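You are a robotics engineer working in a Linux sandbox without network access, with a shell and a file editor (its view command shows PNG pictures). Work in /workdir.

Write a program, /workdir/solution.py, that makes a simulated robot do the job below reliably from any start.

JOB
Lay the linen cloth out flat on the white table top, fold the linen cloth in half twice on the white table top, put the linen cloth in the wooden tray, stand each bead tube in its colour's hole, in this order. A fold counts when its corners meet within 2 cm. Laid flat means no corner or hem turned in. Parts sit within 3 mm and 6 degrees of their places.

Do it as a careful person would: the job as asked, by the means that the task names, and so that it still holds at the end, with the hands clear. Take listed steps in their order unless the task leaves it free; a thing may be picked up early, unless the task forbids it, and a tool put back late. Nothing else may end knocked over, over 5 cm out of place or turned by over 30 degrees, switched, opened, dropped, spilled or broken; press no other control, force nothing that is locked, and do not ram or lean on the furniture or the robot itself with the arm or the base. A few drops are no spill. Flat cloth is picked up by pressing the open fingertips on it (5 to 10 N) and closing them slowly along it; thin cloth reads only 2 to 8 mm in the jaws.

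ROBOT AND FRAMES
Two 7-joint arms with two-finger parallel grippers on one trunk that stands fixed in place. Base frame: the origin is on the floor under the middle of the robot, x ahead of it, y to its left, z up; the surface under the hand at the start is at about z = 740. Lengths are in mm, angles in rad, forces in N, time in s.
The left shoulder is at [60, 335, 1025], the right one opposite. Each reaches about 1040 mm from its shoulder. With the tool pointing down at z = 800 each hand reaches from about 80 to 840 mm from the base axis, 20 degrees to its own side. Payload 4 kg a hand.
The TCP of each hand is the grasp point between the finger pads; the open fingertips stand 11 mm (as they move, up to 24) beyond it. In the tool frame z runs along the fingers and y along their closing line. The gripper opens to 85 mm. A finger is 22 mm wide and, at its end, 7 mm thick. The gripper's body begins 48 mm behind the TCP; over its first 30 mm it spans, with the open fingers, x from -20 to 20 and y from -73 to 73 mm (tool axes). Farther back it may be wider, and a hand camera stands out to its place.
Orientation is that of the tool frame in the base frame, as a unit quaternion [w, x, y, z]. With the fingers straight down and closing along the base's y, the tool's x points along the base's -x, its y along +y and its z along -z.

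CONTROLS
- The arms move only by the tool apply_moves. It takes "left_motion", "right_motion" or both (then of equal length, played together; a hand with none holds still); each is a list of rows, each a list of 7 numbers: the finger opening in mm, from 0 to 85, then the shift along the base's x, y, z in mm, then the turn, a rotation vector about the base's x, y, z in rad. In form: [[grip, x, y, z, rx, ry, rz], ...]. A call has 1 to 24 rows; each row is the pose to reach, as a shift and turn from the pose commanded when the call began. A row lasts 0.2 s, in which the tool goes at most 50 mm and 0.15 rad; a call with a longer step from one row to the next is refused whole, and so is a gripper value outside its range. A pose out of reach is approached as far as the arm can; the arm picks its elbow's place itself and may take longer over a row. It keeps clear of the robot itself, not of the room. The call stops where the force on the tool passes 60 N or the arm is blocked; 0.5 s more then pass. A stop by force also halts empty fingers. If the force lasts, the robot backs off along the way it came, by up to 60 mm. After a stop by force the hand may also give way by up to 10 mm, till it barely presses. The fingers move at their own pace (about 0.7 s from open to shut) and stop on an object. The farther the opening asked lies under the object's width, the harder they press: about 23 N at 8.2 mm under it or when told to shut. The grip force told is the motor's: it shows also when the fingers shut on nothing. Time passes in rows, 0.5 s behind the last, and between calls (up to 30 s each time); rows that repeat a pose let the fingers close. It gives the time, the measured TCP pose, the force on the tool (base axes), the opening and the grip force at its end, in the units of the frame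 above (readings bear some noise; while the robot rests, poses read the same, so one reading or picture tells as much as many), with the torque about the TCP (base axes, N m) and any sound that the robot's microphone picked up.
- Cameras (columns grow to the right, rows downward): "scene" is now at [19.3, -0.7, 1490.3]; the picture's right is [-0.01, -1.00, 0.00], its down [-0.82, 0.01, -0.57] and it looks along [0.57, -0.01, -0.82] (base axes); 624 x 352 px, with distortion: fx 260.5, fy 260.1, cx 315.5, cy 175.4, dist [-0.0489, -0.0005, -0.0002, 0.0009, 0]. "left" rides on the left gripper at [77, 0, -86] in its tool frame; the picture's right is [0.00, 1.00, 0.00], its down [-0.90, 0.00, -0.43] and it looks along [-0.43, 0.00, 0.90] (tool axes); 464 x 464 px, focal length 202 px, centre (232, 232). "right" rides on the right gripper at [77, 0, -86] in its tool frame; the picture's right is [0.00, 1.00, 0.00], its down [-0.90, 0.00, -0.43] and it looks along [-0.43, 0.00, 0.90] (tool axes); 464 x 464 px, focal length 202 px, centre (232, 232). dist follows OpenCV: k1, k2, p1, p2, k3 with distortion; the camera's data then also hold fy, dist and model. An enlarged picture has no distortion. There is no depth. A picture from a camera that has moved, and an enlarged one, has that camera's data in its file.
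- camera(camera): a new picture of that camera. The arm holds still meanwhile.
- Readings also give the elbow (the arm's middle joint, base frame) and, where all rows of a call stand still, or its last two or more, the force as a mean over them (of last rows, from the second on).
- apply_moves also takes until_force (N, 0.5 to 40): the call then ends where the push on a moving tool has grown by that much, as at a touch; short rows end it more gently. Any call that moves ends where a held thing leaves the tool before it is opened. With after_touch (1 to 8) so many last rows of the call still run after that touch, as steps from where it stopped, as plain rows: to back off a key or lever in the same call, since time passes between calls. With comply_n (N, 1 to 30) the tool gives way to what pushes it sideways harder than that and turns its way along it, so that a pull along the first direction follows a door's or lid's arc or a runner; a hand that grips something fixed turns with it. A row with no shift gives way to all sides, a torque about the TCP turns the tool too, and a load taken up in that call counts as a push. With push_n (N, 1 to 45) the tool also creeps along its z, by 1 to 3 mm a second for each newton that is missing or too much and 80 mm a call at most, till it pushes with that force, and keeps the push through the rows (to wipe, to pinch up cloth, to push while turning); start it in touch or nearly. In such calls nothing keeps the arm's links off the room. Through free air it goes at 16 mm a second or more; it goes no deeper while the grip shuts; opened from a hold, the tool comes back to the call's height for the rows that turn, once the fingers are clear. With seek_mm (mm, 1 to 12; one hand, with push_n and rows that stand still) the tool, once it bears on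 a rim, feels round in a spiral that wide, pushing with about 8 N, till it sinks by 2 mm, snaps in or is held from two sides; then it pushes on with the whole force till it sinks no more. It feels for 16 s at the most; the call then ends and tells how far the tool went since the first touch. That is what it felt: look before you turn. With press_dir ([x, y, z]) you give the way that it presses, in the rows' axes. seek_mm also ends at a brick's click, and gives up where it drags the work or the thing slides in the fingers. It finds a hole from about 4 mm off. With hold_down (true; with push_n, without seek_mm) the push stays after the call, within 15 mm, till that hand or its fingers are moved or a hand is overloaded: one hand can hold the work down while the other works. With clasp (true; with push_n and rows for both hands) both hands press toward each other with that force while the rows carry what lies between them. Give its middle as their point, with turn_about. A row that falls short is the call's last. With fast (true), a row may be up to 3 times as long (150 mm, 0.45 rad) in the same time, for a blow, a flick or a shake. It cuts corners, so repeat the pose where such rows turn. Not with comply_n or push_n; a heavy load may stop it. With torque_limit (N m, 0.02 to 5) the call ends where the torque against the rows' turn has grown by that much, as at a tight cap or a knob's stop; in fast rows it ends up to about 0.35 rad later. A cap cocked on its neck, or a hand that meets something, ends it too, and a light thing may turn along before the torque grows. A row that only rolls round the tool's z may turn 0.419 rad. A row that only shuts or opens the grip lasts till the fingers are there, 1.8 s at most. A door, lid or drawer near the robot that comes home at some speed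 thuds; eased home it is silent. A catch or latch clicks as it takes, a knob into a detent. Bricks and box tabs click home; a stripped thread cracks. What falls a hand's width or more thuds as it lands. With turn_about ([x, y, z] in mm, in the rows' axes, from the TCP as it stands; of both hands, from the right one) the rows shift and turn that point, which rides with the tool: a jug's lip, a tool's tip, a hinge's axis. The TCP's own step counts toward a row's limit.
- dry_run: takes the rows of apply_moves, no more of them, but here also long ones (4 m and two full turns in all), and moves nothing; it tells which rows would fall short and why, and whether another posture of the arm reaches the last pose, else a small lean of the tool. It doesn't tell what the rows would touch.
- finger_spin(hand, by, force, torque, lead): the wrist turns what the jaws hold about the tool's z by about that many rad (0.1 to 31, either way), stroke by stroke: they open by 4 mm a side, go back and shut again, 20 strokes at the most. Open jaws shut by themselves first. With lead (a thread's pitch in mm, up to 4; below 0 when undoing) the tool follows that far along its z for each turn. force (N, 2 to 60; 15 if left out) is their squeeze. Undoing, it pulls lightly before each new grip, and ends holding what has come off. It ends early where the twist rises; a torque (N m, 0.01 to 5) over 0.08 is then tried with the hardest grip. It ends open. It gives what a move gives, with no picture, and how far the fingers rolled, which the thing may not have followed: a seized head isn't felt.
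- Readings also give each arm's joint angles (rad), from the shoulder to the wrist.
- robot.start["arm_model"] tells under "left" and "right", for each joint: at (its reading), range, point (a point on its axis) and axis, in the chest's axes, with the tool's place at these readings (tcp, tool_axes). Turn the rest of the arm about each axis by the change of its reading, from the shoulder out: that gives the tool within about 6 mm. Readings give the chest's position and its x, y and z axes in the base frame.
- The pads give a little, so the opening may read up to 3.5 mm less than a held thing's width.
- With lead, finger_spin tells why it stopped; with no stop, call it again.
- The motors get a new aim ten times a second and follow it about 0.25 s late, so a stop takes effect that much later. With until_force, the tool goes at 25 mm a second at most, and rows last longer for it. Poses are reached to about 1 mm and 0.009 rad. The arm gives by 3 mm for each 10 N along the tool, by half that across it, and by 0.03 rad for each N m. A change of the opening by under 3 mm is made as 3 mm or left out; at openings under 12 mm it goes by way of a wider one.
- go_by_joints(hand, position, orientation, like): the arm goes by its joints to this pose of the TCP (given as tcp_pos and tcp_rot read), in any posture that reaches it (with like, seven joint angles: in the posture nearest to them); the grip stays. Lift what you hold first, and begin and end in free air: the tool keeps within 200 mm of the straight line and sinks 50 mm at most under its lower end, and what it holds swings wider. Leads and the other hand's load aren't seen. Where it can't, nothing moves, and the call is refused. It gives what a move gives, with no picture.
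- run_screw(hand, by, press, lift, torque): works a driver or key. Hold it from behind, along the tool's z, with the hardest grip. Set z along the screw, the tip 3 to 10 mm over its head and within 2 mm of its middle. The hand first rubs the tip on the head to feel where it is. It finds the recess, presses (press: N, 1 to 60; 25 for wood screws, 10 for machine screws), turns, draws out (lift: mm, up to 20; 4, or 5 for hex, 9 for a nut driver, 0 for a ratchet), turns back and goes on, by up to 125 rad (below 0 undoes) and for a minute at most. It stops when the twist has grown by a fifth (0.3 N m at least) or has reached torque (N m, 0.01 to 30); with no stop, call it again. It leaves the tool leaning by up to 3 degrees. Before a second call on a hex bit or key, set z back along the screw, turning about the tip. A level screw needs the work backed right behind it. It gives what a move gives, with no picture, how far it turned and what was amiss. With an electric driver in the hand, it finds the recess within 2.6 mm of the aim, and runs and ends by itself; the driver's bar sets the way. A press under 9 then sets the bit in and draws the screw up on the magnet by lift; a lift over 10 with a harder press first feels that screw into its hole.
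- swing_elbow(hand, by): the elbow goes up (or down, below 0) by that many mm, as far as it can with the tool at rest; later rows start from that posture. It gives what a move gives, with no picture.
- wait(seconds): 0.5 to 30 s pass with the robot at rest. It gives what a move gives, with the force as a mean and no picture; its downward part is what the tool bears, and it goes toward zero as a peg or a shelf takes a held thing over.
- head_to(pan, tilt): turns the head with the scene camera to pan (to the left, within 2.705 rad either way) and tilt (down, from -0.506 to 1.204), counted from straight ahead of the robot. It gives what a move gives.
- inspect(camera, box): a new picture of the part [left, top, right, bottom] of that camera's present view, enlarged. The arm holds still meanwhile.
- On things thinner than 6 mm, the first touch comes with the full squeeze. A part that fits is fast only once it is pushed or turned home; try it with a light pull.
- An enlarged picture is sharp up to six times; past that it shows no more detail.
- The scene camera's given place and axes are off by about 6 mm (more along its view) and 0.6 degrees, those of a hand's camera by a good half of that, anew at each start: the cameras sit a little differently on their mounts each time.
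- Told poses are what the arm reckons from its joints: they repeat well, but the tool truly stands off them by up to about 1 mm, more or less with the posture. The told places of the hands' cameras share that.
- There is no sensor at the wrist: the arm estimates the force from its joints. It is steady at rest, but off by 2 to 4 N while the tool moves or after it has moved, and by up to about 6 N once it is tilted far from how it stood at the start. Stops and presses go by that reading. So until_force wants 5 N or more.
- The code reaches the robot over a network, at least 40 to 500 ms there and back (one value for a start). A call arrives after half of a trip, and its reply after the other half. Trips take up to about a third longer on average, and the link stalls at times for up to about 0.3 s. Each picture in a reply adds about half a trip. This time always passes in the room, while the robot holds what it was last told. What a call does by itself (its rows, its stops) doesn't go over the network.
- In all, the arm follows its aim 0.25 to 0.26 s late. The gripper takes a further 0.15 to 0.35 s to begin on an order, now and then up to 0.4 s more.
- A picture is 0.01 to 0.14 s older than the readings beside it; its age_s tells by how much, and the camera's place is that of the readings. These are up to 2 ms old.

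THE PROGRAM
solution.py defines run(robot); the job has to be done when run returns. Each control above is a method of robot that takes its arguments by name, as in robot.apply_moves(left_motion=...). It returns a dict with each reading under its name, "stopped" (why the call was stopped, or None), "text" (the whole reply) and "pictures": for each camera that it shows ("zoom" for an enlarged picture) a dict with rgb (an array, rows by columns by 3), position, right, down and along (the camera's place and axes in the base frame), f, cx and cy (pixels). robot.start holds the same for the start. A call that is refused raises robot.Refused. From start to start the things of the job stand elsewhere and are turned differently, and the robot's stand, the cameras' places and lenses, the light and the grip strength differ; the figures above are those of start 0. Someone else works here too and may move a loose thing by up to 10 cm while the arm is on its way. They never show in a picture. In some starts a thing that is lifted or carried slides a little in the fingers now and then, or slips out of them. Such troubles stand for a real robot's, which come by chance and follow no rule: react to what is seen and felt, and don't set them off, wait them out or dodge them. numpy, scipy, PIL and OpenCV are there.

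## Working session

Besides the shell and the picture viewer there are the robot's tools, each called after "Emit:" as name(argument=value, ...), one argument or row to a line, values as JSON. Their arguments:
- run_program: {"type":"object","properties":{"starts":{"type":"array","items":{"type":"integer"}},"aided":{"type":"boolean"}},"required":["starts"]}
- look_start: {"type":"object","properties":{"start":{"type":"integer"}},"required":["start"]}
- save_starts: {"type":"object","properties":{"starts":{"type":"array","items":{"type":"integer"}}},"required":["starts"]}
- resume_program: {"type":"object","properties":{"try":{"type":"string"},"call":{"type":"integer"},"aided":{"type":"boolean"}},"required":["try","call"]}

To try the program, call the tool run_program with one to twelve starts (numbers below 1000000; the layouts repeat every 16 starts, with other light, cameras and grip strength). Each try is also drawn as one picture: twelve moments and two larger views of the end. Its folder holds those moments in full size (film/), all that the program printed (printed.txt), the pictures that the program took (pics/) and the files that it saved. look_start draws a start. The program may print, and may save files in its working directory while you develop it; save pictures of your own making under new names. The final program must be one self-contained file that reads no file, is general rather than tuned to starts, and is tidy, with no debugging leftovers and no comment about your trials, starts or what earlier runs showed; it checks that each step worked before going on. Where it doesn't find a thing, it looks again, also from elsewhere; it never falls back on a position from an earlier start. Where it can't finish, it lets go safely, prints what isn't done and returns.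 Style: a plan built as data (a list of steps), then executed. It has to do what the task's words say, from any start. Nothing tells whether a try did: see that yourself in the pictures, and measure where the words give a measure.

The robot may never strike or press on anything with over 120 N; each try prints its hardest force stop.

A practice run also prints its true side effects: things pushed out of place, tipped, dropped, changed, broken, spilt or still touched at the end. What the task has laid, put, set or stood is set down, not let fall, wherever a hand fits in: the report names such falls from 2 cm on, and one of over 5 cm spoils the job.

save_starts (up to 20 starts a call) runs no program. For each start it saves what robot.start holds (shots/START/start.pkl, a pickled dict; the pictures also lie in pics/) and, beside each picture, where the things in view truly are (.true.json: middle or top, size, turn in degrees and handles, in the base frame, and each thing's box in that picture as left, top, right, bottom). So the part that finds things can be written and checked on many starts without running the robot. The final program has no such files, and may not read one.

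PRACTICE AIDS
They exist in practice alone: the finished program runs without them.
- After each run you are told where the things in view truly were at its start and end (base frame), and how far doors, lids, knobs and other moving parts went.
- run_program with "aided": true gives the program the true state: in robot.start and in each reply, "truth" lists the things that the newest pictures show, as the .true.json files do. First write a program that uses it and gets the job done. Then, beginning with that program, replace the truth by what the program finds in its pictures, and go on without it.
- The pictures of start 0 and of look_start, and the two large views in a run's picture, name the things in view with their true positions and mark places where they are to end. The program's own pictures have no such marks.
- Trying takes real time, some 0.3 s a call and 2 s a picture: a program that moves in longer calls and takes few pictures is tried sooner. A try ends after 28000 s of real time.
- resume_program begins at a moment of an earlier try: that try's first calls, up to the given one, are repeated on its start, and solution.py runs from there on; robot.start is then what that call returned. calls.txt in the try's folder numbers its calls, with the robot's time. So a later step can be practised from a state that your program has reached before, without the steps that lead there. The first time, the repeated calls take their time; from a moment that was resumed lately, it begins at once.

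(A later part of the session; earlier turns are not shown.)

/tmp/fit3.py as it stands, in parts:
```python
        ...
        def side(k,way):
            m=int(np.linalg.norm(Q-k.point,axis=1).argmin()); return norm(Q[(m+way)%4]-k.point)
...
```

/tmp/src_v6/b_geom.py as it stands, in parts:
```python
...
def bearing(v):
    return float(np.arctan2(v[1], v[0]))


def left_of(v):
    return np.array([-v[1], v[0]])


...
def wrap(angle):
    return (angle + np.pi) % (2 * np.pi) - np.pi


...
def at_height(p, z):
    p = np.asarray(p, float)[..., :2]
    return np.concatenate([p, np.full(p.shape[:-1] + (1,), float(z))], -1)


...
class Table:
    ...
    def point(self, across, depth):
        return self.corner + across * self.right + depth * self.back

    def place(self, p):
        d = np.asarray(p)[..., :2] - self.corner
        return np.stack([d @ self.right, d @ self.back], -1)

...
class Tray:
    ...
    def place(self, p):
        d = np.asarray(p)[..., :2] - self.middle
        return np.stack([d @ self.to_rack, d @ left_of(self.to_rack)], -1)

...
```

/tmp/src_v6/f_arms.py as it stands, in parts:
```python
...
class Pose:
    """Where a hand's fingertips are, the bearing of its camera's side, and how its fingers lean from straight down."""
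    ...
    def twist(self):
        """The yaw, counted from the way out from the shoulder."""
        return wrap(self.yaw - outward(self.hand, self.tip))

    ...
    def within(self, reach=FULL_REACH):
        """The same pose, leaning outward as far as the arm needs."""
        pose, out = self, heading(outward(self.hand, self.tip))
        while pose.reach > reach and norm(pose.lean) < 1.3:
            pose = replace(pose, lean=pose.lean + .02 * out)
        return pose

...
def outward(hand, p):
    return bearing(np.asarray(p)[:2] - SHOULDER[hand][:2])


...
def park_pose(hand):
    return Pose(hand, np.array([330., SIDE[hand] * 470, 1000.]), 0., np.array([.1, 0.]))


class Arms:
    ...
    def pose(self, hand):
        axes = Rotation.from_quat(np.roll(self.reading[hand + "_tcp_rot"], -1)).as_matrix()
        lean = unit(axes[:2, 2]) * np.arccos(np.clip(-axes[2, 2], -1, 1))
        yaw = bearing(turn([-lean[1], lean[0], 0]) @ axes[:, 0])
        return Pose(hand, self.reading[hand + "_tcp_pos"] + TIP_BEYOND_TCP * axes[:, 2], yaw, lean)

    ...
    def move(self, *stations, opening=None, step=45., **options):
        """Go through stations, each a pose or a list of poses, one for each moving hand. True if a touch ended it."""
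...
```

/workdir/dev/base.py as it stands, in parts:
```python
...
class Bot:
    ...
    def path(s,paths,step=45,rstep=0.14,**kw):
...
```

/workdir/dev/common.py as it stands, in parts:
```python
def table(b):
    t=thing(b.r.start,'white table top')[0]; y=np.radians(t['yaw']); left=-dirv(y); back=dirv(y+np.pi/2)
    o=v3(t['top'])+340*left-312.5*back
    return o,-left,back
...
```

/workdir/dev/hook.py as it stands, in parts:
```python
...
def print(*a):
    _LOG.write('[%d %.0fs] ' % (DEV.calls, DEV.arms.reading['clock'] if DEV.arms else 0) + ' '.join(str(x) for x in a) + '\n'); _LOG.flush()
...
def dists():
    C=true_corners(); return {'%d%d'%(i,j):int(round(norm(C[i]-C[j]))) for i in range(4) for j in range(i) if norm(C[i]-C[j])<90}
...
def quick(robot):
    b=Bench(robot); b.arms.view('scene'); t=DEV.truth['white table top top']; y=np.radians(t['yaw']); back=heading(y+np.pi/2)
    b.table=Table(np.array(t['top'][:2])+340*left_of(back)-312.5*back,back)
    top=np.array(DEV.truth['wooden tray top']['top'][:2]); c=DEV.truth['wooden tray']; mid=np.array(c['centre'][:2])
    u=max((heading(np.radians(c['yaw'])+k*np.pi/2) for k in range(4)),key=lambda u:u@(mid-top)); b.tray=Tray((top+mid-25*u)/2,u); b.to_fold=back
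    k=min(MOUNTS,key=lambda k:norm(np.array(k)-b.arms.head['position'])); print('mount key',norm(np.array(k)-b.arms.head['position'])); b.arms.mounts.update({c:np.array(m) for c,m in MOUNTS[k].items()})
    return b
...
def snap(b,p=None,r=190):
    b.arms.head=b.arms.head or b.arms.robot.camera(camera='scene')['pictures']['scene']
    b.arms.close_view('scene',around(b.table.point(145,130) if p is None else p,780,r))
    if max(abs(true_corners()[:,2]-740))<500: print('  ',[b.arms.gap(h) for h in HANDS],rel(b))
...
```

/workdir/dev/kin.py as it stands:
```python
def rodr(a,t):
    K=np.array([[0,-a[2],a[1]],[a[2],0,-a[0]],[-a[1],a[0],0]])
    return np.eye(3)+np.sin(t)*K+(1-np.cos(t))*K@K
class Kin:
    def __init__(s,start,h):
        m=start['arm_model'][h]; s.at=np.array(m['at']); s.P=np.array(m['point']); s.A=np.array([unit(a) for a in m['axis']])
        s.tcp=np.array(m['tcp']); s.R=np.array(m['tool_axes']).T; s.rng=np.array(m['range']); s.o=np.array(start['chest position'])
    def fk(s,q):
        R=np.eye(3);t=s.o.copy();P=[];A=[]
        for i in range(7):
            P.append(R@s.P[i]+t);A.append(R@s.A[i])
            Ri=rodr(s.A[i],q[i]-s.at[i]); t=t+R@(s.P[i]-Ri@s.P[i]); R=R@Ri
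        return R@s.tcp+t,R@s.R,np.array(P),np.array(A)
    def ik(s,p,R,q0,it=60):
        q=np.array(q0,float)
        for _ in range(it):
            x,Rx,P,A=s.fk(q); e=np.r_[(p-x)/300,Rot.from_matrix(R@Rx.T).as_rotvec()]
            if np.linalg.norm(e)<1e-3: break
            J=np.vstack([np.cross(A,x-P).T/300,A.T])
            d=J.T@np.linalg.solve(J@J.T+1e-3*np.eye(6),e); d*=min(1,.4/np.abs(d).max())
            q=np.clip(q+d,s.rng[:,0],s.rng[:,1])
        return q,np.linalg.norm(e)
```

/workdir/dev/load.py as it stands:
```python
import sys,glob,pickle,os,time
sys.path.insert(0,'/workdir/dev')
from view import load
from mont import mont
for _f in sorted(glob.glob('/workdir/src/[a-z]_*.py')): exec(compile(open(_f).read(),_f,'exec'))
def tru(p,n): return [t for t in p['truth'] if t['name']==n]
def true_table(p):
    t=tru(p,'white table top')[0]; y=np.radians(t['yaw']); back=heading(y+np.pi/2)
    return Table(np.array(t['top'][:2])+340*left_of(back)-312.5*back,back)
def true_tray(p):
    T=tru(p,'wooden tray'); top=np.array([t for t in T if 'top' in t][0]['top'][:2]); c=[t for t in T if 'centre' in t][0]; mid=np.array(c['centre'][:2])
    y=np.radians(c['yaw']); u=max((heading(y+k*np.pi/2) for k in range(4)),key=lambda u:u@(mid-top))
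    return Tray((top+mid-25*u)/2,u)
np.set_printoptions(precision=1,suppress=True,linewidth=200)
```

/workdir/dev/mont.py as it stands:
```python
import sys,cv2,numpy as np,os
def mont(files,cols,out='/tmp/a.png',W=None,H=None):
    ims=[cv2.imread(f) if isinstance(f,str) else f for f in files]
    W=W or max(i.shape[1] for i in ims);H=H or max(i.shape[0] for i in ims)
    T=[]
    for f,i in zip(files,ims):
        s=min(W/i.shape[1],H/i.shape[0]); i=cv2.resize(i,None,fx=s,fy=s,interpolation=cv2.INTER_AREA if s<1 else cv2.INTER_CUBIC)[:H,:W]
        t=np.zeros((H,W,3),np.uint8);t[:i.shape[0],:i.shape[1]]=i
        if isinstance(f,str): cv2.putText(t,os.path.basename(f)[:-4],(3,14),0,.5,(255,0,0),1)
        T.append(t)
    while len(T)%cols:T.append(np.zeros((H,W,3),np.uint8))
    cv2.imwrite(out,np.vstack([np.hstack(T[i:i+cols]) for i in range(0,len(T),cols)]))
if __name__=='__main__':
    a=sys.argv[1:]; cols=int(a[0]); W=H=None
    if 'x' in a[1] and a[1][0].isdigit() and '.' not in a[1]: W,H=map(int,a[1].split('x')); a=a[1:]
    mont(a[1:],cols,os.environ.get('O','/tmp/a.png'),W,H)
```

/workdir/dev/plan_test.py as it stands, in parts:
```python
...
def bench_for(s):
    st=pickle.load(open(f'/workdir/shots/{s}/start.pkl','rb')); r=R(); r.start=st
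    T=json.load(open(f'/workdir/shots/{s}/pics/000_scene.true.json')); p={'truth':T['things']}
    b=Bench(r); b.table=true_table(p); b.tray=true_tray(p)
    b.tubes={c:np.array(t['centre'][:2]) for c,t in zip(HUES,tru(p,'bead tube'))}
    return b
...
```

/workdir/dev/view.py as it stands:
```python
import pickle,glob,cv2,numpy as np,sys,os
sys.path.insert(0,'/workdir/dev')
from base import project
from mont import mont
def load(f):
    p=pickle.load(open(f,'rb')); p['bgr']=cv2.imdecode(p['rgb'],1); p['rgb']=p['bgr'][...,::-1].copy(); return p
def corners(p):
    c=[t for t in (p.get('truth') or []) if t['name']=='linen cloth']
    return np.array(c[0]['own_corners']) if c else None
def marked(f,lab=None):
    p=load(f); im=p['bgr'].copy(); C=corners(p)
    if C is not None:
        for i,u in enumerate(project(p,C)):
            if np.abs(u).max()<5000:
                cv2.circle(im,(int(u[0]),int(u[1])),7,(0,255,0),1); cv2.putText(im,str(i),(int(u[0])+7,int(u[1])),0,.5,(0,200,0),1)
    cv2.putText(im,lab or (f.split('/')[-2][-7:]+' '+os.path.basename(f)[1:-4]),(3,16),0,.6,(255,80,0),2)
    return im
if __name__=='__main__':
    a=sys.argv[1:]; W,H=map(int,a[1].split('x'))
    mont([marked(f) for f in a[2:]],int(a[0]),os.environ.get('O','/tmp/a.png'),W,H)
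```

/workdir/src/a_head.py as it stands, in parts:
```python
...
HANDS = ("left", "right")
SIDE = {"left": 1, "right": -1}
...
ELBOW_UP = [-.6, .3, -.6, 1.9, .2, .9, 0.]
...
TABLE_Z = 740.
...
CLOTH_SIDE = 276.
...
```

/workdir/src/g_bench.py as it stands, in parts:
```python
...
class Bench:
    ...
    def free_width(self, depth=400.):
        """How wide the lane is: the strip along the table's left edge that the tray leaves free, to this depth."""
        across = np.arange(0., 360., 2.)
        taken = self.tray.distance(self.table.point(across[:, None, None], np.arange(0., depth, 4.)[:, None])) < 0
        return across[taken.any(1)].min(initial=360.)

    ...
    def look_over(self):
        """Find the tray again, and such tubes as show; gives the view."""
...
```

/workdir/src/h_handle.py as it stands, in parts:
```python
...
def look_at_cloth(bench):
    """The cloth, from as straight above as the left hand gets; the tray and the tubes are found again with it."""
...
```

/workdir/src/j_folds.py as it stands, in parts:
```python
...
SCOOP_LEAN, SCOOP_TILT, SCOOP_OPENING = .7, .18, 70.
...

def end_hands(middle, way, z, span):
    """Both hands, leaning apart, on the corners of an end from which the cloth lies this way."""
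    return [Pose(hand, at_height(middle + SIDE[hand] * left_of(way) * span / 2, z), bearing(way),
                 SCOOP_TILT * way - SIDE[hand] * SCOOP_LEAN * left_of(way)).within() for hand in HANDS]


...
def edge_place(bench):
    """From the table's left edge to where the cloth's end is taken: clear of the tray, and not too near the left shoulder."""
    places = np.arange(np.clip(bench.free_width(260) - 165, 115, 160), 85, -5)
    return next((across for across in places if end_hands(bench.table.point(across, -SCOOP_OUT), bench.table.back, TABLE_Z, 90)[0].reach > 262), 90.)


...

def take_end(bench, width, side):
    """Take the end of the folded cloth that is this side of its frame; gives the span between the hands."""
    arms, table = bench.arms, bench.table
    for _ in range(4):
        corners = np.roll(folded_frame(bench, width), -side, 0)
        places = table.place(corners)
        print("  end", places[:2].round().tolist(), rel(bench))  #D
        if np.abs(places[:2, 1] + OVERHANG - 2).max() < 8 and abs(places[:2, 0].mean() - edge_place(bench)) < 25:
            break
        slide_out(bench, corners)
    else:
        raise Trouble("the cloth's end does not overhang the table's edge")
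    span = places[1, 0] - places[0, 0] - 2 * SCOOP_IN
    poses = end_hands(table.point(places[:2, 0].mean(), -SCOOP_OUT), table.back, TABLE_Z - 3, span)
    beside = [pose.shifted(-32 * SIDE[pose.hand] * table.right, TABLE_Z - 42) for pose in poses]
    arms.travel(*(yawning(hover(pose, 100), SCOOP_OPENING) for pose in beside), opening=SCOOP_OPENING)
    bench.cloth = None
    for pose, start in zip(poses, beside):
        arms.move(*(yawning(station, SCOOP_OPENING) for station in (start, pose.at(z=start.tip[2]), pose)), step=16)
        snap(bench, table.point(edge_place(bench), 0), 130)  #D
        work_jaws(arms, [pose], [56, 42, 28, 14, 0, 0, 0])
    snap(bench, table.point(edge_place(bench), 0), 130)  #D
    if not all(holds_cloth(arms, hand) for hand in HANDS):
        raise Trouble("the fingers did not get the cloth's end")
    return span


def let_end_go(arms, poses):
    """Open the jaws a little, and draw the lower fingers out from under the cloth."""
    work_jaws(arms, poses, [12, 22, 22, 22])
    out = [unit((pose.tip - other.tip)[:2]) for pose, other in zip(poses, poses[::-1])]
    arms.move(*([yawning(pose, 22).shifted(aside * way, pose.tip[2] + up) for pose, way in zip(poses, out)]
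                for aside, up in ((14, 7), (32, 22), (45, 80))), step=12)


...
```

```bash
cd /workdir; cat runs/063_start19/log.txt; ls runs/063_start19; cat dev/snaps.py; python3 dev/snaps.py 063_start19 snap 4 400
```

```text
[1 251s] mount key 0.0
[6 260s] STATE area 0.5 open 0.5  [[5, 44, 2], [276, 46, 12], [286, 48, 3], [10, 44, 1]]
[6 260s]   frame [282.2 137.2 280.  136.2] fill 0.99 split 0 {'21': 14, '30': 5}
[6 260s]   end [[6.0, 179.0], [4.0, 43.0]] [[5, 44, 2], [276, 46, 12], [286, 48, 3], [10, 44, 1]]
[6 260s]   slide 1.58 [145.5 112.2] [160.  108.6]
[14 286s] STATE area 0.48 open 0.5  [[228, -28, -7], [227, 240, 12], [226, 250, 4], [228, -24, -6]]
[14 286s]   frame [282.6 137.1 273.7 137.2] fill 0.97 split 0 {'21': 13, '30': 5}
[14 286s]   end [[94.0, -24.0], [231.0, -31.0]] [[228, -28, -7], [227, 240, 12], [226, 250, 4], [228, -24, -6]]
[17 296s]    [70.0, 70.8] [[228, -30, -6], [227, 242, 12], [226, 250, 4], [228, -24, -6]]
[20 302s]    [2.0, 70.8] [[215, -40, 9], [229, 234, 12], [227, 242, 4], [214, -34, 7]]
[22 304s]    [2.0, 2.8] [[214, -40, 11], [230, 232, 12], [229, 240, 4], [209, -34, 4]]
[24 309s]    [2.0, 2.0] [[216, -78, 177], [216, -32, -53], [202, -48, -67], [211, -70, 171]]
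[26 312s]    [2.0, 2.0] [[215, 156, 129], [213, 56, 1], [200, 44, 1], [210, 164, 123]]
[28 316s]    [2.0, 2.0] [[215, 42, 20], [213, 54, 1], [199, 38, 1], [210, 50, 14]]
[34 332s] STATE area 0.26 open 0.27  [[220, 44, 2], [213, 52, 1], [199, 38, 1], [215, 50, 1]]
[34 332s]   frame [150.3 146.4 144.5 140.1] fill 0.95 split 0 {'10': 11, '20': 22, '21': 20, '30': 8, '31': 3, '32': 20}
[34 332s]   frame [150.3 146.4 144.5 140.1] fill 0.95 split 0 {'10': 11, '20': 22, '21': 20, '30': 8, '31': 3, '32': 20}
[34 332s]   end [[73.0, 48.0], [223.0, 36.0]] [[220, 44, 2], [213, 52, 1], [199, 38, 1], [215, 50, 1]]
[34 332s]   slide 0.06 [152.8 113.4] [160.   39.6]
[41 354s] STATE area 0.26 open 0.26  [[231, -28, -5], [223, -18, -6], [210, -28, -14], [225, -22, -3]]
[41 354s]   frame [149.6 138.8 143.7 139.9] fill 0.96 split 0 {'10': 13, '20': 23, '21': 19, '30': 9, '31': 5, '32': 20}
[41 354s]   end [[84.0, -31.0], [234.0, -27.0]] [[231, -28, -5], [223, -18, -6], [210, -28, -14], [225, -22, -3]]
[44 364s]    [70.0, 70.8] [[231, -28, -4], [223, -18, -5], [210, -30, -13], [225, -22, -3]]
[47 370s]    [4.1, 70.8] [[218, -38, 5], [209, -28, -4], [196, -34, -21], [213, -34, 2]]
[49 372s]    [4.1, 2.4] [[209, -40, -1], [206, -28, -4], [194, -32, -28], [205, -30, -5]]
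[51 380s]   aloft {'10': 13, '20': 33, '21': 34, '30': 12, '31': 3, '32': 31}
[52 380s]    [2.8, 2.0] [[441, 374, 181], [434, 386, 182], [423, 370, 155], [433, 384, 180]]
[54 384s]    [2.8, 2.4] [[498, 282, 16], [491, 292, 13], [483, 264, 6], [490, 288, 13]]
[60 400s] STATE area 0.27 open 0.27  [[503, 280, 10], [494, 282, 6], [483, 260, 5], [497, 282, 6]]
[60 400s]   in tray -1.8633214995169425 1.0932501265870236 -8.908832620407965 {'10': 10, '20': 29, '21': 26, '30': 8, '31': 3, '32': 27} 764.0
calls.txt
d001_quick.pkl
d003_look_over.pkl
d004_look_over.pkl
d006_look_at_cloth.pkl
d012_look_over.pkl
d014_look_at_cloth.pkl
d017_snap.pkl
d020_snap.pkl
d022_snap.pkl
d024_snap.pkl
d026_snap.pkl
d028_snap.pkl
d032_look_over.pkl
d034_look_at_cloth.pkl
d039_look_over.pkl
d041_look_at_cloth.pkl
d044_snap.pkl
d047_snap.pkl
d049_snap.pkl
d052_snap.pkl
d054_snap.pkl
d058_look_over.pkl
d060_look_at_cloth.pkl
film
film.png
log.txt
pics
printed.txt
solution.py
import sys,glob; sys.path.insert(0,'/workdir/dev'); from flaps import *
from mont import mont
d=glob.glob(f'/workdir/runs/{sys.argv[1]}_start*')[0] if '_' not in sys.argv[1] else '/workdir/runs/'+sys.argv[1]
ims=[]; pat=sys.argv[2].split(',')
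for f in sorted(glob.glob(d+'/d*.pkl')):
    if any(x in f for x in pat):
        p=load(f); im=p['rgb'][...,::-1].copy(); v=View(p,p['camera'],p['mount']); k=im.shape[1]/400
        try:
            for x in v.pixel(corners(p)): cv2.circle(im,tuple(int(a) for a in x),int(3*k),(0,200,0),-1)
        except Exception: pass
        cv2.putText(im,f.split('/')[-1][:4],(2,int(20*k)),0,.6*k,(255,0,0),2); ims.append(im)
n=int(sys.argv[3]) if len(sys.argv)>3 else 5; z=int(sys.argv[4]) if len(sys.argv)>4 else 300
mont(ims,n,'/tmp/a.png',z,z)
```

View /tmp/a.png

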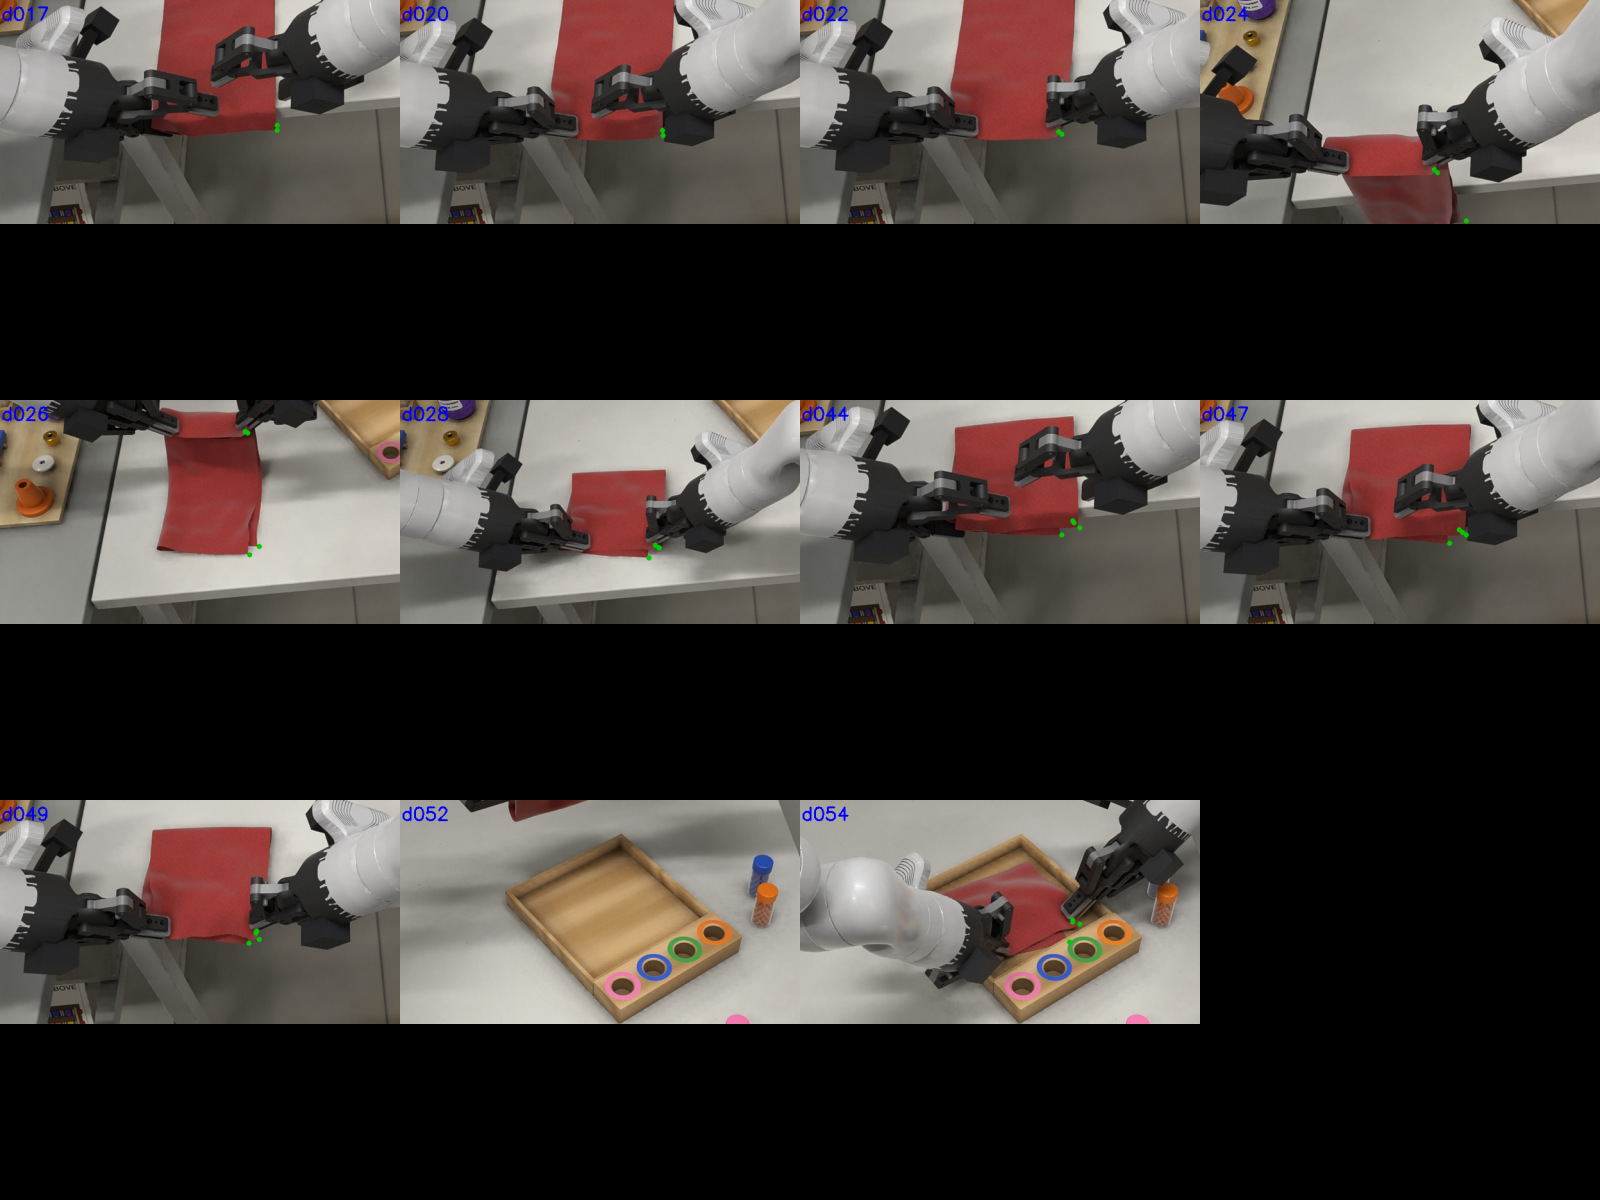

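```bash
cd /workdir; cat dev/ik.py; cat /tmp/t12.py; sed -n 1,40p dev/plan_test.py; python3 - <<'E'
import pickle,glob
s=pickle.load(open(sorted(glob.glob('shots/*/start.pkl'))[0],'rb'))
for h in ('left','right'):
    m=s['arm_model'][h]
    for k,v in m.items():
        if k=='joints':
            for j in v: print(h,j)
        else: print(h,k,v)
E
```

```text
import sys; sys.path.insert(0,'/workdir/dev')
from plan_test import *
Rot=Rotation
exec(open('/workdir/dev/kin.py').read())
ST=pickle.load(open('/workdir/shots/0/start.pkl','rb')); K={h:Kin(ST,h) for h in HANDS}
def follow(poses,q=None):
    k=K[poses[0].hand]; q=np.array(ELBOW_UP) if q is None else q; worst=0; out=[]
    cur=park_pose(poses[0].hand); q,e=k.ik(cur.tcp,cur.axes,q)
    for P in poses:
        for (b,) in poses_between([cur],[P],45,.14):
            q,e=k.ik(b.tcp,b.axes,q); worst=max(worst,e)
        cur=P; out.append((round(e,3),q.round(1).tolist(),k.fk(q)[2][3].round().tolist()))
    return out
import sys; sys.path.insert(0,'/workdir/dev')
from ik import *
def f(stations):
    r=[follow([st[i] for st in stations]) for i in (0,1)]
    return ['%s e%.2f q4max %.1f q6 %.1f..%.1f q7 %.1f..%.1f'%(HANDS[i][0],max(x[0] for x in r[i]),max(x[1][3] for x in r[i]),min(x[1][5] for x in r[i]),max(x[1][5] for x in r[i]),min(x[1][6] for x in r[i]),max(x[1][6] for x in r[i])) for i in (0,1)]
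for s in range(16):
    b=bench_for(s); T=b.table; a=edge_place(b)
    H=lambda d,h: end_hands(T.point(a,d),T.back,740+h,90)
    P=H(-17,-3); B=[yawning(p.shifted(-32*SIDE[p.hand]*T.right,698),70) for p in P]
    way=way_into_tray(b,90); ts=tray_stations(b.tray,way,90)
    print(s,a,[round(p.reach) for p in B+P],*f([[hover(p,100) for p in B],B,P]+[H(*x) for x in STRIP_HANG+STRIP_LAY]+[H(35,9)]),[int(b.has_room(p,22,2.)) for p in H(35,9)],'| way %.1f'%bearing(way),[int(b.has_room(p,22,0.)) for p in ts[-1]],[round(float(p.lean@way),1) for p in ts[1]],[x[:7] for x in f(ts)])
import sys; sys.path.insert(0,'/workdir/dev')
from load import *
import load as L, json
L.dists=lambda:''
class R:
    class Refused(Exception): pass
def bench_for(s):
    st=pickle.load(open(f'/workdir/shots/{s}/start.pkl','rb')); r=R(); r.start=st
    T=json.load(open(f'/workdir/shots/{s}/pics/000_scene.true.json')); p={'truth':T['things']}
    b=Bench(r); b.table=true_table(p); b.tray=true_tray(p)
    b.tubes={c:np.array(t['centre'][:2]) for c,t in zip(HUES,tru(p,'bead tube'))}
    return b
def rect(b,t,s,w,d,a=0):
    return np.array([b.table.point(t,s)+turned(i*w/2*b.table.right+j*d/2*b.table.back,a) for i,j in((-1,-1),(1,-1),(1,1),(-1,1))])
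class NoView:
    def sample(s,p): return np.ones(p.shape)
def cloth_of(C):
    pts=np.vstack([np.linspace(C[k],C[(k+1)%4],int(norm(C[k]-C[(k+1)%4])),endpoint=False) for k in range(4)]); return Cloth(pts,NoView())
if __name__=='__main__':
  for s in range(16):
    b=bench_for(s); t0=time.time()
    for c,t in list(b.tubes.items()):
        if b.table.place(t)[0]<b.lane()+188: del b.tubes[c]; b.tubes[c]=free_spot(b,t); print(' moved',b.table.place(t),b.table.place(b.tubes[c]))
    c=cloth_of(rect(b,b.lane(),175,277,277)); P=first_ridge(b,c)
    out=[s,'free',b.free_width(),'lane',b.lane(),c.flaw(),c.is_open(248),P and ['%.2f tw%.2f'%(norm(p.lean),p.twist) for p in P]]
    C=rect(b,b.lane(),130,277,138); P=second_ridge(b,C); b.to_fold=b.table.back
    if P is None:
        got=[]; L.wipe=lambda b,*st,**k: got.append(st)
        turn_doubled(b,C,0.); out+=[[('%.2f'%norm(p.lean),'%.1f'%p.twist) for p in got[0][0]+got[0][-1]]]
    else: out+=[[round(norm(p.lean),2) for p in P]]
    pose,f,way=choose_carry(b,rect(b,180,130,138,138)); st=tray_stations(b.tray,pose,f,way)
    out+=['carry',pose.hand,'%.2f'%norm(pose.lean),'tw %.1f %.1f'%(pose.twist,st[-1].twist),'reach',round(max(x.reach for x in st)),round(way@b.tray.to_rack),'%.1fs'%(time.time()-t0)]
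    print(*out)
  b=bench_for(4); C=rect(b,120,175,250,260,.2); print(b.table.place(C),b.table.place(square_for(b,C)))
left at [-0.0082, 0.355, -0.68452, 1.46084, 0.2241, 1.40516, 2.45812]
left range [[-3.05433, 3.05433], [-2.19911, 2.19911], [-3.05433, 3.05433], [0.03491, 2.53073], [-3.05433, 3.05433], [-2.04204, 2.04204], [-3.05433, 3.05433]]
left point [[60.0, 330.0, -128.4], [60.0, 335.4, 0.0], [133.0, 342.3, 197.3], [202.4, 338.0, 395.9], [358.2, 203.3, 363.0], [439.1, 137.2, 345.5], [439.0, 137.0, 178.1]]
left axis [[0.0, 0.0, -1.0], [-0.0081, 1.0, 0.0], [0.3476, 0.0028, 0.9377], [0.5865, 0.7796, -0.2198], [0.7653, -0.6222, -0.1648], [0.6308, 0.7759, -0.0005], [-0.0003, -0.0005, -1.0]]
left slides [False, False, False, False, False, False, False]
left tcp [438.9, 137.0, 36.0]
left tool_axes [[-1.0, -0.0009, 0.0003], [-0.0009, 1.0, -0.0005], [-0.0003, -0.0005, -1.0]]
right at [-0.55467, 0.57212, -1.2034, 1.54165, 0.53966, 1.39923, 2.45219]
right range [[-3.05433, 3.05433], [-2.19911, 2.19911], [-3.05433, 3.05433], [0.03491, 2.53073], [-3.05433, 3.05433], [-2.04204, 2.04204], [-3.05433, 3.05433]]
right point [[60.0, -330.0, -128.4], [57.2, -334.6, 0.0], [150.6, -400.0, 176.9], [244.4, -455.4, 357.0], [400.0, -320.4, 324.8], [480.6, -254.0, 306.8], [480.7, -253.9, 139.4]]
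right axis [[0.0, 0.0, 1.0], [0.5266, 0.8501, 0.0], [-0.4602, 0.2851, -0.8408], [-0.4779, 0.7185, 0.5053], [-0.7613, -0.6257, 0.1698], [-0.6351, 0.7724, -0.0013], [-0.0016, 0.0003, 1.0]]
right slides [False, False, False, False, False, False, False]
right tcp [481.0, -253.9, -2.7]
right tool_axes [[-1.0, 0.0013, -0.0016], [0.0013, 1.0, -0.0003], [0.0016, -0.0003, -1.0]]
```

```bash
cd /workdir; cat dev/kin.py dev/load.py; cat > /tmp/t13.py <<'E'
import sys; sys.path.insert(0,'/workdir/dev')
from ik import *
def walk(poses):
    k=K[poses[0].hand]; q=np.array(ELBOW_UP); cur=park_pose(poses[0].hand); q,e=k.ik(cur.tcp,cur.axes,q); out=[]
    for P in poses:
        for s in np.linspace(0,1,25)[1:]:
            b=Pose(P.hand,cur.tip+s*(P.tip-cur.tip),cur.yaw+s*(P.yaw-cur.yaw),cur.lean+s*(P.lean-cur.lean))
            q,e=k.ik(b.tcp,b.axes,q)
        cur=P; out.append((e,q))
    return out
for s in range(16):
    b=bench_for(s); T=b.table; a=edge_place(b)
    line=[s,round(bearing(T.back),2),a]
    for off in (0,-np.pi):
      for i,hand in enumerate(HANDS):
        ps=[]
        for d,h,r in ((-17,-3,0),(-17,60,0),(110,120,.5),(225,10,1)):
            p=end_hands(T.point(a,d),T.back,740+h,90)[i]
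            ps.append(replace(p,yaw=p.yaw+SIDE[hand]*(off+r*np.pi)))
        o=walk(ps)
        line.append('%s%s e%.2f q7 %.1f..%.1f q6 %.1f'%('AB'[off!=0],hand[0],max(x[0] for x in o),o[0][1][6],o[-1][1][6],max(abs(x[1][5]) for x in o)))
    print(*line, 'lean end',[round(float(p.lean@T.back),2) for p in end_hands(T.point(a,225),T.back,750,90)])
E
python3 /tmp/t13.py
```

```text
def rodr(a,t):
    K=np.array([[0,-a[2],a[1]],[a[2],0,-a[0]],[-a[1],a[0],0]])
    return np.eye(3)+np.sin(t)*K+(1-np.cos(t))*K@K
class Kin:
    def __init__(s,start,h):
        m=start['arm_model'][h]; s.at=np.array(m['at']); s.P=np.array(m['point']); s.A=np.array([unit(a) for a in m['axis']])
        s.tcp=np.array(m['tcp']); s.R=np.array(m['tool_axes']).T; s.rng=np.array(m['range']); s.o=np.array(start['chest position'])
    def fk(s,q):
        R=np.eye(3);t=s.o.copy();P=[];A=[]
        for i in range(7):
            P.append(R@s.P[i]+t);A.append(R@s.A[i])
            Ri=rodr(s.A[i],q[i]-s.at[i]); t=t+R@(s.P[i]-Ri@s.P[i]); R=R@Ri
        return R@s.tcp+t,R@s.R,np.array(P),np.array(A)
    def ik(s,p,R,q0,it=60):
        q=np.array(q0,float)
        for _ in range(it):
            x,Rx,P,A=s.fk(q); e=np.r_[(p-x)/300,Rot.from_matrix(R@Rx.T).as_rotvec()]
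            if np.linalg.norm(e)<1e-3: break
            J=np.vstack([np.cross(A,x-P).T/300,A.T])
            d=J.T@np.linalg.solve(J@J.T+1e-3*np.eye(6),e); d*=min(1,.4/np.abs(d).max())
            q=np.clip(q+d,s.rng[:,0],s.rng[:,1])
        return q,np.linalg.norm(e)
import sys,glob,pickle,os,time
sys.path.insert(0,'/workdir/dev')
from view import load
from mont import mont
for _f in sorted(glob.glob('/workdir/src/[a-z]_*.py')): exec(compile(open(_f).read(),_f,'exec'))
def tru(p,n): return [t for t in p['truth'] if t['name']==n]
def true_table(p):
    t=tru(p,'white table top')[0]; y=np.radians(t['yaw']); back=heading(y+np.pi/2)
    return Table(np.array(t['top'][:2])+340*left_of(back)-312.5*back,back)
def true_tray(p):
    T=tru(p,'wooden tray'); top=np.array([t for t in T if 'top' in t][0]['top'][:2]); c=[t for t in T if 'centre' in t][0]; mid=np.array(c['centre'][:2])
    y=np.radians(c['yaw']); u=max((heading(y+k*np.pi/2) for k in range(4)),key=lambda u:u@(mid-top))
    return Tray((top+mid-25*u)/2,u)
np.set_printoptions(precision=1,suppress=True,linewidth=200)
0 -0.79 160.0 Al e0.00 q7 0.9..-2.1 q6 1.8 Ar e0.29 q7 -2.6..-3.1 q6 0.3 Bl e0.74 q7 3.1..0.6 q6 2.0 Br e0.00 q7 0.2..-1.8 q6 0.6 lean end [0.6, 0.18]
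1 0.0 153.0 Al e0.00 q7 1.1..-2.0 q6 0.9 Ar e0.00 q7 -0.4..-2.5 q6 0.5 Bl e0.00 q7 3.1..0.9 q6 0.7 Br e0.00 q7 2.0..0.4 q6 0.5 lean end [0.18, 0.18]
2 -0.79 143.0 Al e0.00 q7 1.1..-2.0 q6 1.7 Ar e0.83 q7 -2.5..-3.1 q6 0.6 Bl e0.85 q7 3.1..0.7 q6 2.0 Br e0.00 q7 0.6..-2.1 q6 0.8 lean end [0.61, 0.18]
3 0.0 160.0 Al e0.00 q7 0.8..-2.2 q6 0.9 Ar e0.00 q7 -0.2..-2.5 q6 0.6 Bl e0.00 q7 3.0..0.8 q6 0.7 Br e0.00 q7 2.1..0.4 q6 0.5 lean end [0.18, 0.18]
4 0.0 141.0 Al e0.00 q7 1.1..-2.0 q6 0.9 Ar e0.00 q7 -0.4..-2.5 q6 0.5 Bl e0.00 q7 3.1..0.9 q6 0.7 Br e0.00 q7 2.0..0.4 q6 0.5 lean end [0.18, 0.18]
5 -0.79 160.0 Al e0.00 q7 0.9..-2.1 q6 1.8 Ar e0.29 q7 -2.6..-3.1 q6 0.3 Bl e0.74 q7 3.1..0.6 q6 2.0 Br e0.00 q7 0.2..-1.8 q6 0.6 lean end [0.6, 0.18]
6 0.0 160.0 Al e0.00 q7 0.9..-2.1 q6 0.9 Ar e0.00 q7 -0.4..-2.6 q6 0.6 Bl e0.00 q7 3.1..0.8 q6 0.8 Br e0.00 q7 1.9..0.2 q6 0.4 lean end [0.18, 0.18]
7 0.0 133.0 Al e0.00 q7 1.1..-2.0 q6 0.9 Ar e0.00 q7 -0.5..-2.5 q6 0.5 Bl e0.00 q7 3.1..0.9 q6 0.7 Br e0.00 q7 1.9..0.3 q6 0.5 lean end [0.18, 0.18]
8 0.0 125.0 Al e0.00 q7 1.0..-2.1 q6 1.1 Ar e0.00 q7 -0.7..-2.9 q6 0.6 Bl e0.00 q7 3.1..0.7 q6 0.9 Br e0.00 q7 1.6..-0.1 q6 0.4 lean end [0.18, 0.18]
9 0.0 160.0 Al e0.00 q7 0.8..-2.3 q6 1.0 Ar e0.00 q7 -0.4..-2.8 q6 0.7 Bl e0.00 q7 3.0..0.7 q6 0.8 Br e0.00 q7 1.9..0.0 q6 0.5 lean end [0.18, 0.18]
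10 0.0 135.0 Al e0.00 q7 1.1..-2.0 q6 0.9 Ar e0.00 q7 -0.4..-2.5 q6 0.5 Bl e0.00 q7 3.1..0.9 q6 0.7 Br e0.00 q7 1.9..0.3 q6 0.5 lean end [0.18, 0.18]
11 0.0 110.0 Al e0.00 q7 1.0..-2.0 q6 0.9 Ar e0.00 q7 -0.3..-2.5 q6 0.5 Bl e0.00 q7 3.1..0.9 q6 0.7 Br e0.00 q7 2.1..0.4 q6 0.5 lean end [0.18, 0.18]
12 0.0 90.0 Al e0.00 q7 1.0..-2.0 q6 0.8 Ar e0.00 q7 -0.2..-2.4 q6 0.6 Bl e0.00 q7 3.1..0.9 q6 0.6 Br e0.00 q7 2.2..0.5 q6 0.6 lean end [0.18, 0.18]
13 -0.79 160.0 Al e0.00 q7 1.1..-2.0 q6 1.8 Ar e0.72 q7 -2.5..-3.1 q6 0.6 Bl e0.83 q7 3.1..0.7 q6 2.0 Br e0.00 q7 0.5..-2.1 q6 0.8 lean end [0.58, 0.18]
14 0.0 90.0 Al e0.00 q7 1.0..-2.0 q6 0.8 Ar e0.00 q7 -0.2..-2.4 q6 0.6 Bl e0.00 q7 3.1..0.9 q6 0.6 Br e0.00 q7 2.2..0.5 q6 0.6 lean end [0.18, 0.18]
15 0.0 127.0 Al e0.00 q7 1.0..-2.1 q6 1.1 Ar e0.00 q7 -0.7..-2.9 q6 0.6 Bl e0.00 q7 3.1..0.7 q6 0.9 Br e0.00 q7 1.6..-0.1 q6 0.4 lean end [0.18, 0.18]
```

```bash
cd /workdir; cat > /tmp/t14.py <<'E'
import sys; sys.path.insert(0,'/workdir/dev')
from plan_test import *
for s in range(16):
    b=bench_for(s); T=json.load(open(f'/workdir/shots/{s}/pics/000_scene.true.json'))['things']
    out=[]
    for t in T:
        p=t.get('centre') or t.get('top')
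        if p is None: continue
        a,d=b.table.place(np.array(p))
        if -330<a<-20 and -100<d<400: out.append('%s(%d,%d) %s top%s'%(t['name'][:14],a,d,np.round(t.get('size',[])).astype(int).tolist(),t.get('top_z',p[2])))
    print(s,b.table.corner,'free',b.free_width(260),*out,sep=' | ')
E
python3 /tmp/t14.py
```

```text
0 | [723.4 426.4] | free | 360.0
1 | [359.5 363. ] | free | 318.0 | cone holder(-105,153) [50, 50, 46] top774.0 | tension disc(-105,217) [30, 30, 7] top762.0 | violet cord co(-105,333) [52, 52, 125] top813.0 | tension weight(-105,269) [21, 21, 16] top759.0 | spooler parts (-145,245) [156, 250, 35] top757.0 | tension disc(-185,151) [30, 30, 7] top762.0 | guide mast(-185,335) [10, 10, 168] top835.0 | guide arm(-185,244) [21, 79, 12] top765.0
2 | [723.4 497.4] | free | 308.0
3 | [410.5 313. ] | free | 346.0 | cone holder(-105,152) [50, 50, 46] top774.0 | tension disc(-105,216) [30, 30, 7] top762.0 | tension weight(-105,268) [21, 21, 16] top759.0 | violet cord co(-105,332) [52, 52, 125] top813.0 | spooler parts (-145,244) [156, 250, 35] top757.0 | tension disc(-185,150) [30, 30, 7] top762.0 | guide arm(-185,243) [21, 79, 12] top765.0
4 | [359.5 363. ] | free | 306.0 | cone holder(-105,153) [50, 50, 46] top774.0 | tension disc(-105,217) [30, 30, 7] top762.0 | tension weight(-105,269) [21, 21, 16] top759.0 | violet cord co(-105,333) [52, 52, 125] top813.0 | spooler parts (-145,245) [156, 250, 35] top757.0 | tension disc(-185,151) [30, 30, 7] top762.0 | guide arm(-185,244) [21, 79, 12] top765.0 | guide mast(-185,335) [10, 10, 168] top835.0
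5 | [723.4 426.4] | free | 334.0
6 | [409.5 363. ] | free | 360.0 | cone holder(-105,153) [50, 50, 46] top774.0 | tension disc(-105,217) [30, 30, 7] top762.0
7 | [359.5 363. ] | free | 298.0 | cone holder(-105,153) [50, 50, 46] top774.0 | tension disc(-105,217) [30, 30, 7] top762.0 | violet cord co(-105,333) [52, 52, 125] top813.0 | tension weight(-105,269) [21, 21, 16] top759.0
8 | [409.5 413. ] | free | 290.0 | cone holder(-105,153) [50, 50, 46] top774.0 | tension disc(-105,217) [30, 30, 7] top762.0
9 | [459.5 363. ] | free | 328.0 | cone holder(-105,153) [50, 50, 46] top774.0 | tension disc(-105,217) [30, 30, 7] top762.0
10 | [359.5 363. ] | free | 300.0 | cone holder(-105,153) [50, 50, 46] top774.0 | tension disc(-105,217) [30, 30, 7] top762.0 | violet cord co(-105,333) [52, 52, 125] top813.0 | tension weight(-105,269) [21, 21, 16] top759.0 | spooler parts (-145,245) [156, 250, 35] top757.0
11 | [360.5 313. ] | free | 360.0
12 | [360.5 263. ] | free | 356.0 | cone holder(-105,152) [50, 50, 46] top774.0 | tension disc(-105,216) [30, 30, 7] top762.0 | violet cord co(-105,332) [52, 52, 125] top813.0 | tension weight(-105,268) [21, 21, 16] top759.0
13 | [723.4 497.4] | free | 360.0
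14 | [360.5 263. ] | free | 318.0 | cone holder(-105,152) [50, 50, 46] top774.0
15 | [409.5 413. ] | free | 292.0 | cone holder(-105,153) [50, 50, 46] top774.0 | tension disc(-105,217) [30, 30, 7] top762.0 | tension weight(-105,269) [21, 21, 16] top759.0 | violet cord co(-105,333) [52, 52, 125] top813.0
```

```bash
cd /workdir; cp -r src /tmp/src_v7; python3 - <<'E'
import re
p='src/f_arms.py'; s=open(p).read()
s=s.replace('''        """The yaw, counted from the way out from the shoulder."""
        return wrap(self.yaw - outward(self.hand, self.tip))''','''        """The yaw, counted from the way out from the shoulder; the wrist rolls farther to its own side."""
        return wrap(self.yaw - outward(self.hand, self.tip) - SIDE[self.hand] / 2) + SIDE[self.hand] / 2''')
open(p,'w').write(s)
p='src/j_folds.py'; s=open(p).read()
s=s.replace('''def end_hands(middle, way, z, span):
    """Both hands, leaning apart, on the corners of an end from which the cloth lies this way."""
    return [Pose(hand, at_height(middle + SIDE[hand] * left_of(way) * span / 2, z), bearing(way),
                 SCOOP_TILT * way - SIDE[hand] * SCOOP_LEAN * left_of(way)).within() for hand in HANDS]
''','''def end_hands(middle, way, z, span, flip=None):
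    """Both hands, leaning apart, on the corners of an end from which the cloth lies this way, or has been flipped by this share."""
    rolls = (0, 0) if flip is None else (flip * np.pi, (1 - flip) * np.pi)
    return [Pose(hand, at_height(middle + SIDE[hand] * left_of(way) * span / 2, z), bearing(way) + roll,
                 SCOOP_TILT * way - SIDE[hand] * SCOOP_LEAN * left_of(way)).within() for hand, roll in zip(HANDS, rolls)]
''')
s=s.replace("def take_end(bench, width, side):","def take_end(bench, width, side, flip=None):")
s=s.replace("table.back, TABLE_Z - 3, span)","table.back, TABLE_Z - 3, span, flip)")
open(p,'w').write(s)
E
cat > /tmp/exp.py <<'E'
OVER=((-10,22,.12,0),(10,55,.35,10),(55,85,.5,14),(100,95,.5,14))
DOWN_=((-60,72,.62,12),(-25,38,.8,5),(-6,18,.95,0),(0,9,1,0))
def classic(bench):
    arms, table = bench.arms, bench.table
    span = take_end(bench, CLOTH_SIDE, 3, 0.)
    across = table.place(np.mean([arms.pose(hand).tip for hand in HANDS], 0))[0]
    def hands_at(depth, height, flip, slack):
        return end_hands(table.point(across, depth), table.back, TABLE_Z + height, span-slack, flip)
    arms.move(*(hands_at(*s) for s in OVER[:2]), step=20); snap(bench)
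    arms.move(*(hands_at(*s) for s in OVER[2:]), step=20); snap(bench)
    depth=236-22
    arms.move(*(hands_at(depth+s[0],*s[1:]) for s in DOWN_[:2]), step=16); snap(bench)
    arms.move(*(hands_at(depth+s[0],*s[1:]) for s in DOWN_[2:]), step=16); snap(bench)
    let_end_go(arms, hands_at(depth,*DOWN_[-1][1:])); snap(bench)
    look_at_cloth(bench); print(dists())
def exp(robot):
    b=quick(robot); b.look_over(); classic(b)
E
sh dev/mk.sh
```

```text
(no output)
```

Emit:
resume_program(
  try="045_start19",
  call=99,
  aided=true,
)

```text
start 19: the program ran to its end; ended at 335 s after 39 calls; force stops 0; side effects: none; picture: runs/064_start19/film.png
truly, at the start (base frame, mm): linen cloth middle [661.0, 131.0, 759.0], its own corners [[594.0, 188.0, 759.0], [635.0, 125.0, 741.0], [608.0, 78.0, 741.0], [745.0, 173.0, 741.0]], 23% lying open; white table top top [723.0, -27.0, 740.0], turned -90.0 degrees; wooden tray top [730.0, -102.0, 745.0], turned 121.0 degrees; wooden tray middle [708.0, -115.0, 754.0], turned 121.0 degrees; bead tube middle [702.0, -291.0, 768.0], turned 14.0 degrees; bead tube middle [521.0, -319.0, 768.0], turned 145.0 degrees; bead tube middle [752.0, -297.0, 768.0], turned 27.0 degrees; bead tube middle [510.0, -213.0, 768.0], turned 26.0 degrees; cone holder middle [563.0, 418.0, 774.0], turned -90.0 degrees
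truly, at the end (base frame, mm): linen cloth middle [588.0, 150.0, 745.0], its own corners [[646.0, 91.0, 746.0], [646.0, 78.0, 748.0], [655.0, 82.0, 741.0], [647.0, 97.0, 746.0]], 26% lying open; white table top top [723.0, -27.0, 740.0], turned -90.0 degrees; wooden tray top [730.0, -102.0, 745.0], turned 121.0 degrees; wooden tray middle [708.0, -115.0, 754.0], turned 121.0 degrees; bead tube middle [702.0, -291.0, 768.0], turned 14.0 degrees; bead tube middle [521.0, -319.0, 768.0], turned 145.0 degrees; bead tube middle [752.0, -297.0, 768.0], turned 27.0 degrees; bead tube middle [510.0, -213.0, 768.0], turned 26.0 degrees; cone holder middle [563.0, 418.0, 774.0], turned -90.0 degrees; tension disc middle [627.0, 418.0, 762.0], turned -90.0 degrees; tension weight middle [679.0, 418.0, 759.0], turned -90.0 degrees; violet cord cone middle [743.0, 418.0, 813.0], turned -90.0 degrees; spooler parts board middle [655.0, 458.0, 757.0], turned -90.0 degrees; tension disc middle [561.0, 498.0, 762.0], turned -90.0 degrees; guide arm middle [654.0, 498.0, 765.0], turned -90.0 degrees; guide mast middle [745.0, 498.0, 835.0], turned -90.0 degrees
```

```bash
cd /workdir; cat runs/064_start19/log.txt; sed -i 's/mont(ims,n,.\/tmp\/a.png.,z,z)/mont(ims,n,"\/tmp\/a.png",z,int(z*.62))/' dev/snaps.py; python3 dev/snaps.py 064_start19 snap,look_at 3 520
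```

```text
[1 251s] mount key 0.0
[6 259s] STATE area 0.5 open 0.5  [[5, 44, 2], [276, 46, 12], [286, 48, 3], [10, 44, 1]]
[6 259s]   frame [282.4 137.2 280.2 136.2] fill 0.99 split 0 {'21': 14, '30': 5}
[6 259s]   end [[6.0, 179.0], [4.0, 43.0]] [[5, 44, 2], [276, 46, 12], [286, 48, 3], [10, 44, 1]]
[6 259s]   slide 1.58 [145.6 112.1] [160.  108.7]
[14 284s] STATE area 0.49 open 0.52  [[225, -30, -7], [227, 240, 12], [225, 250, 4], [224, -24, -6]]
[14 284s]   frame [282.4 137.9 275.6 137.2] fill 0.97 split 0 {'21': 13, '30': 6}
[14 284s]   end [[91.0, -24.0], [227.0, -32.0]] [[225, -30, -7], [227, 240, 12], [225, 250, 4], [224, -24, -6]]
[18 297s]    [70.4, 70.8] [[225, -30, -6], [227, 240, 12], [225, 250, 4], [224, -24, -6]]
[21 303s]    [2.0, 70.8] [[212, -40, 10], [228, 232, 12], [227, 242, 4], [211, -34, 8]]
[23 305s]    [2.0, 2.4] [[211, -40, 14], [229, 232, 12], [228, 240, 4], [208, -34, 9]]
[25 308s]    [2.0, 2.0] [[198, 0, 72], [229, 232, 12], [228, 242, 3], [196, 2, 65]]
[27 311s]    [2.0, 2.0] [[194, 96, 121], [229, 232, 12], [228, 242, 3], [193, 96, 114]]
[29 314s]    [2.0, 2.0] [[205, 198, 60], [228, 232, 13], [228, 242, 4], [201, 198, 55]]
[31 316s]    [2.0, 2.0] [[212, 226, 27], [227, 234, 13], [226, 244, 4], [207, 228, 22]]
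[34 321s]    [22.0, 22.0] [[222, 236, 6], [235, 236, 8], [231, 244, 1], [216, 236, 6]]
[39 334s] STATE area 0.25 open 0.26  [[222, 236, 6], [235, 236, 8], [231, 244, 1], [216, 236, 6]]
[39 334s] {'10': 13, '20': 14, '21': 12, '30': 6, '31': 19, '32': 18}
```

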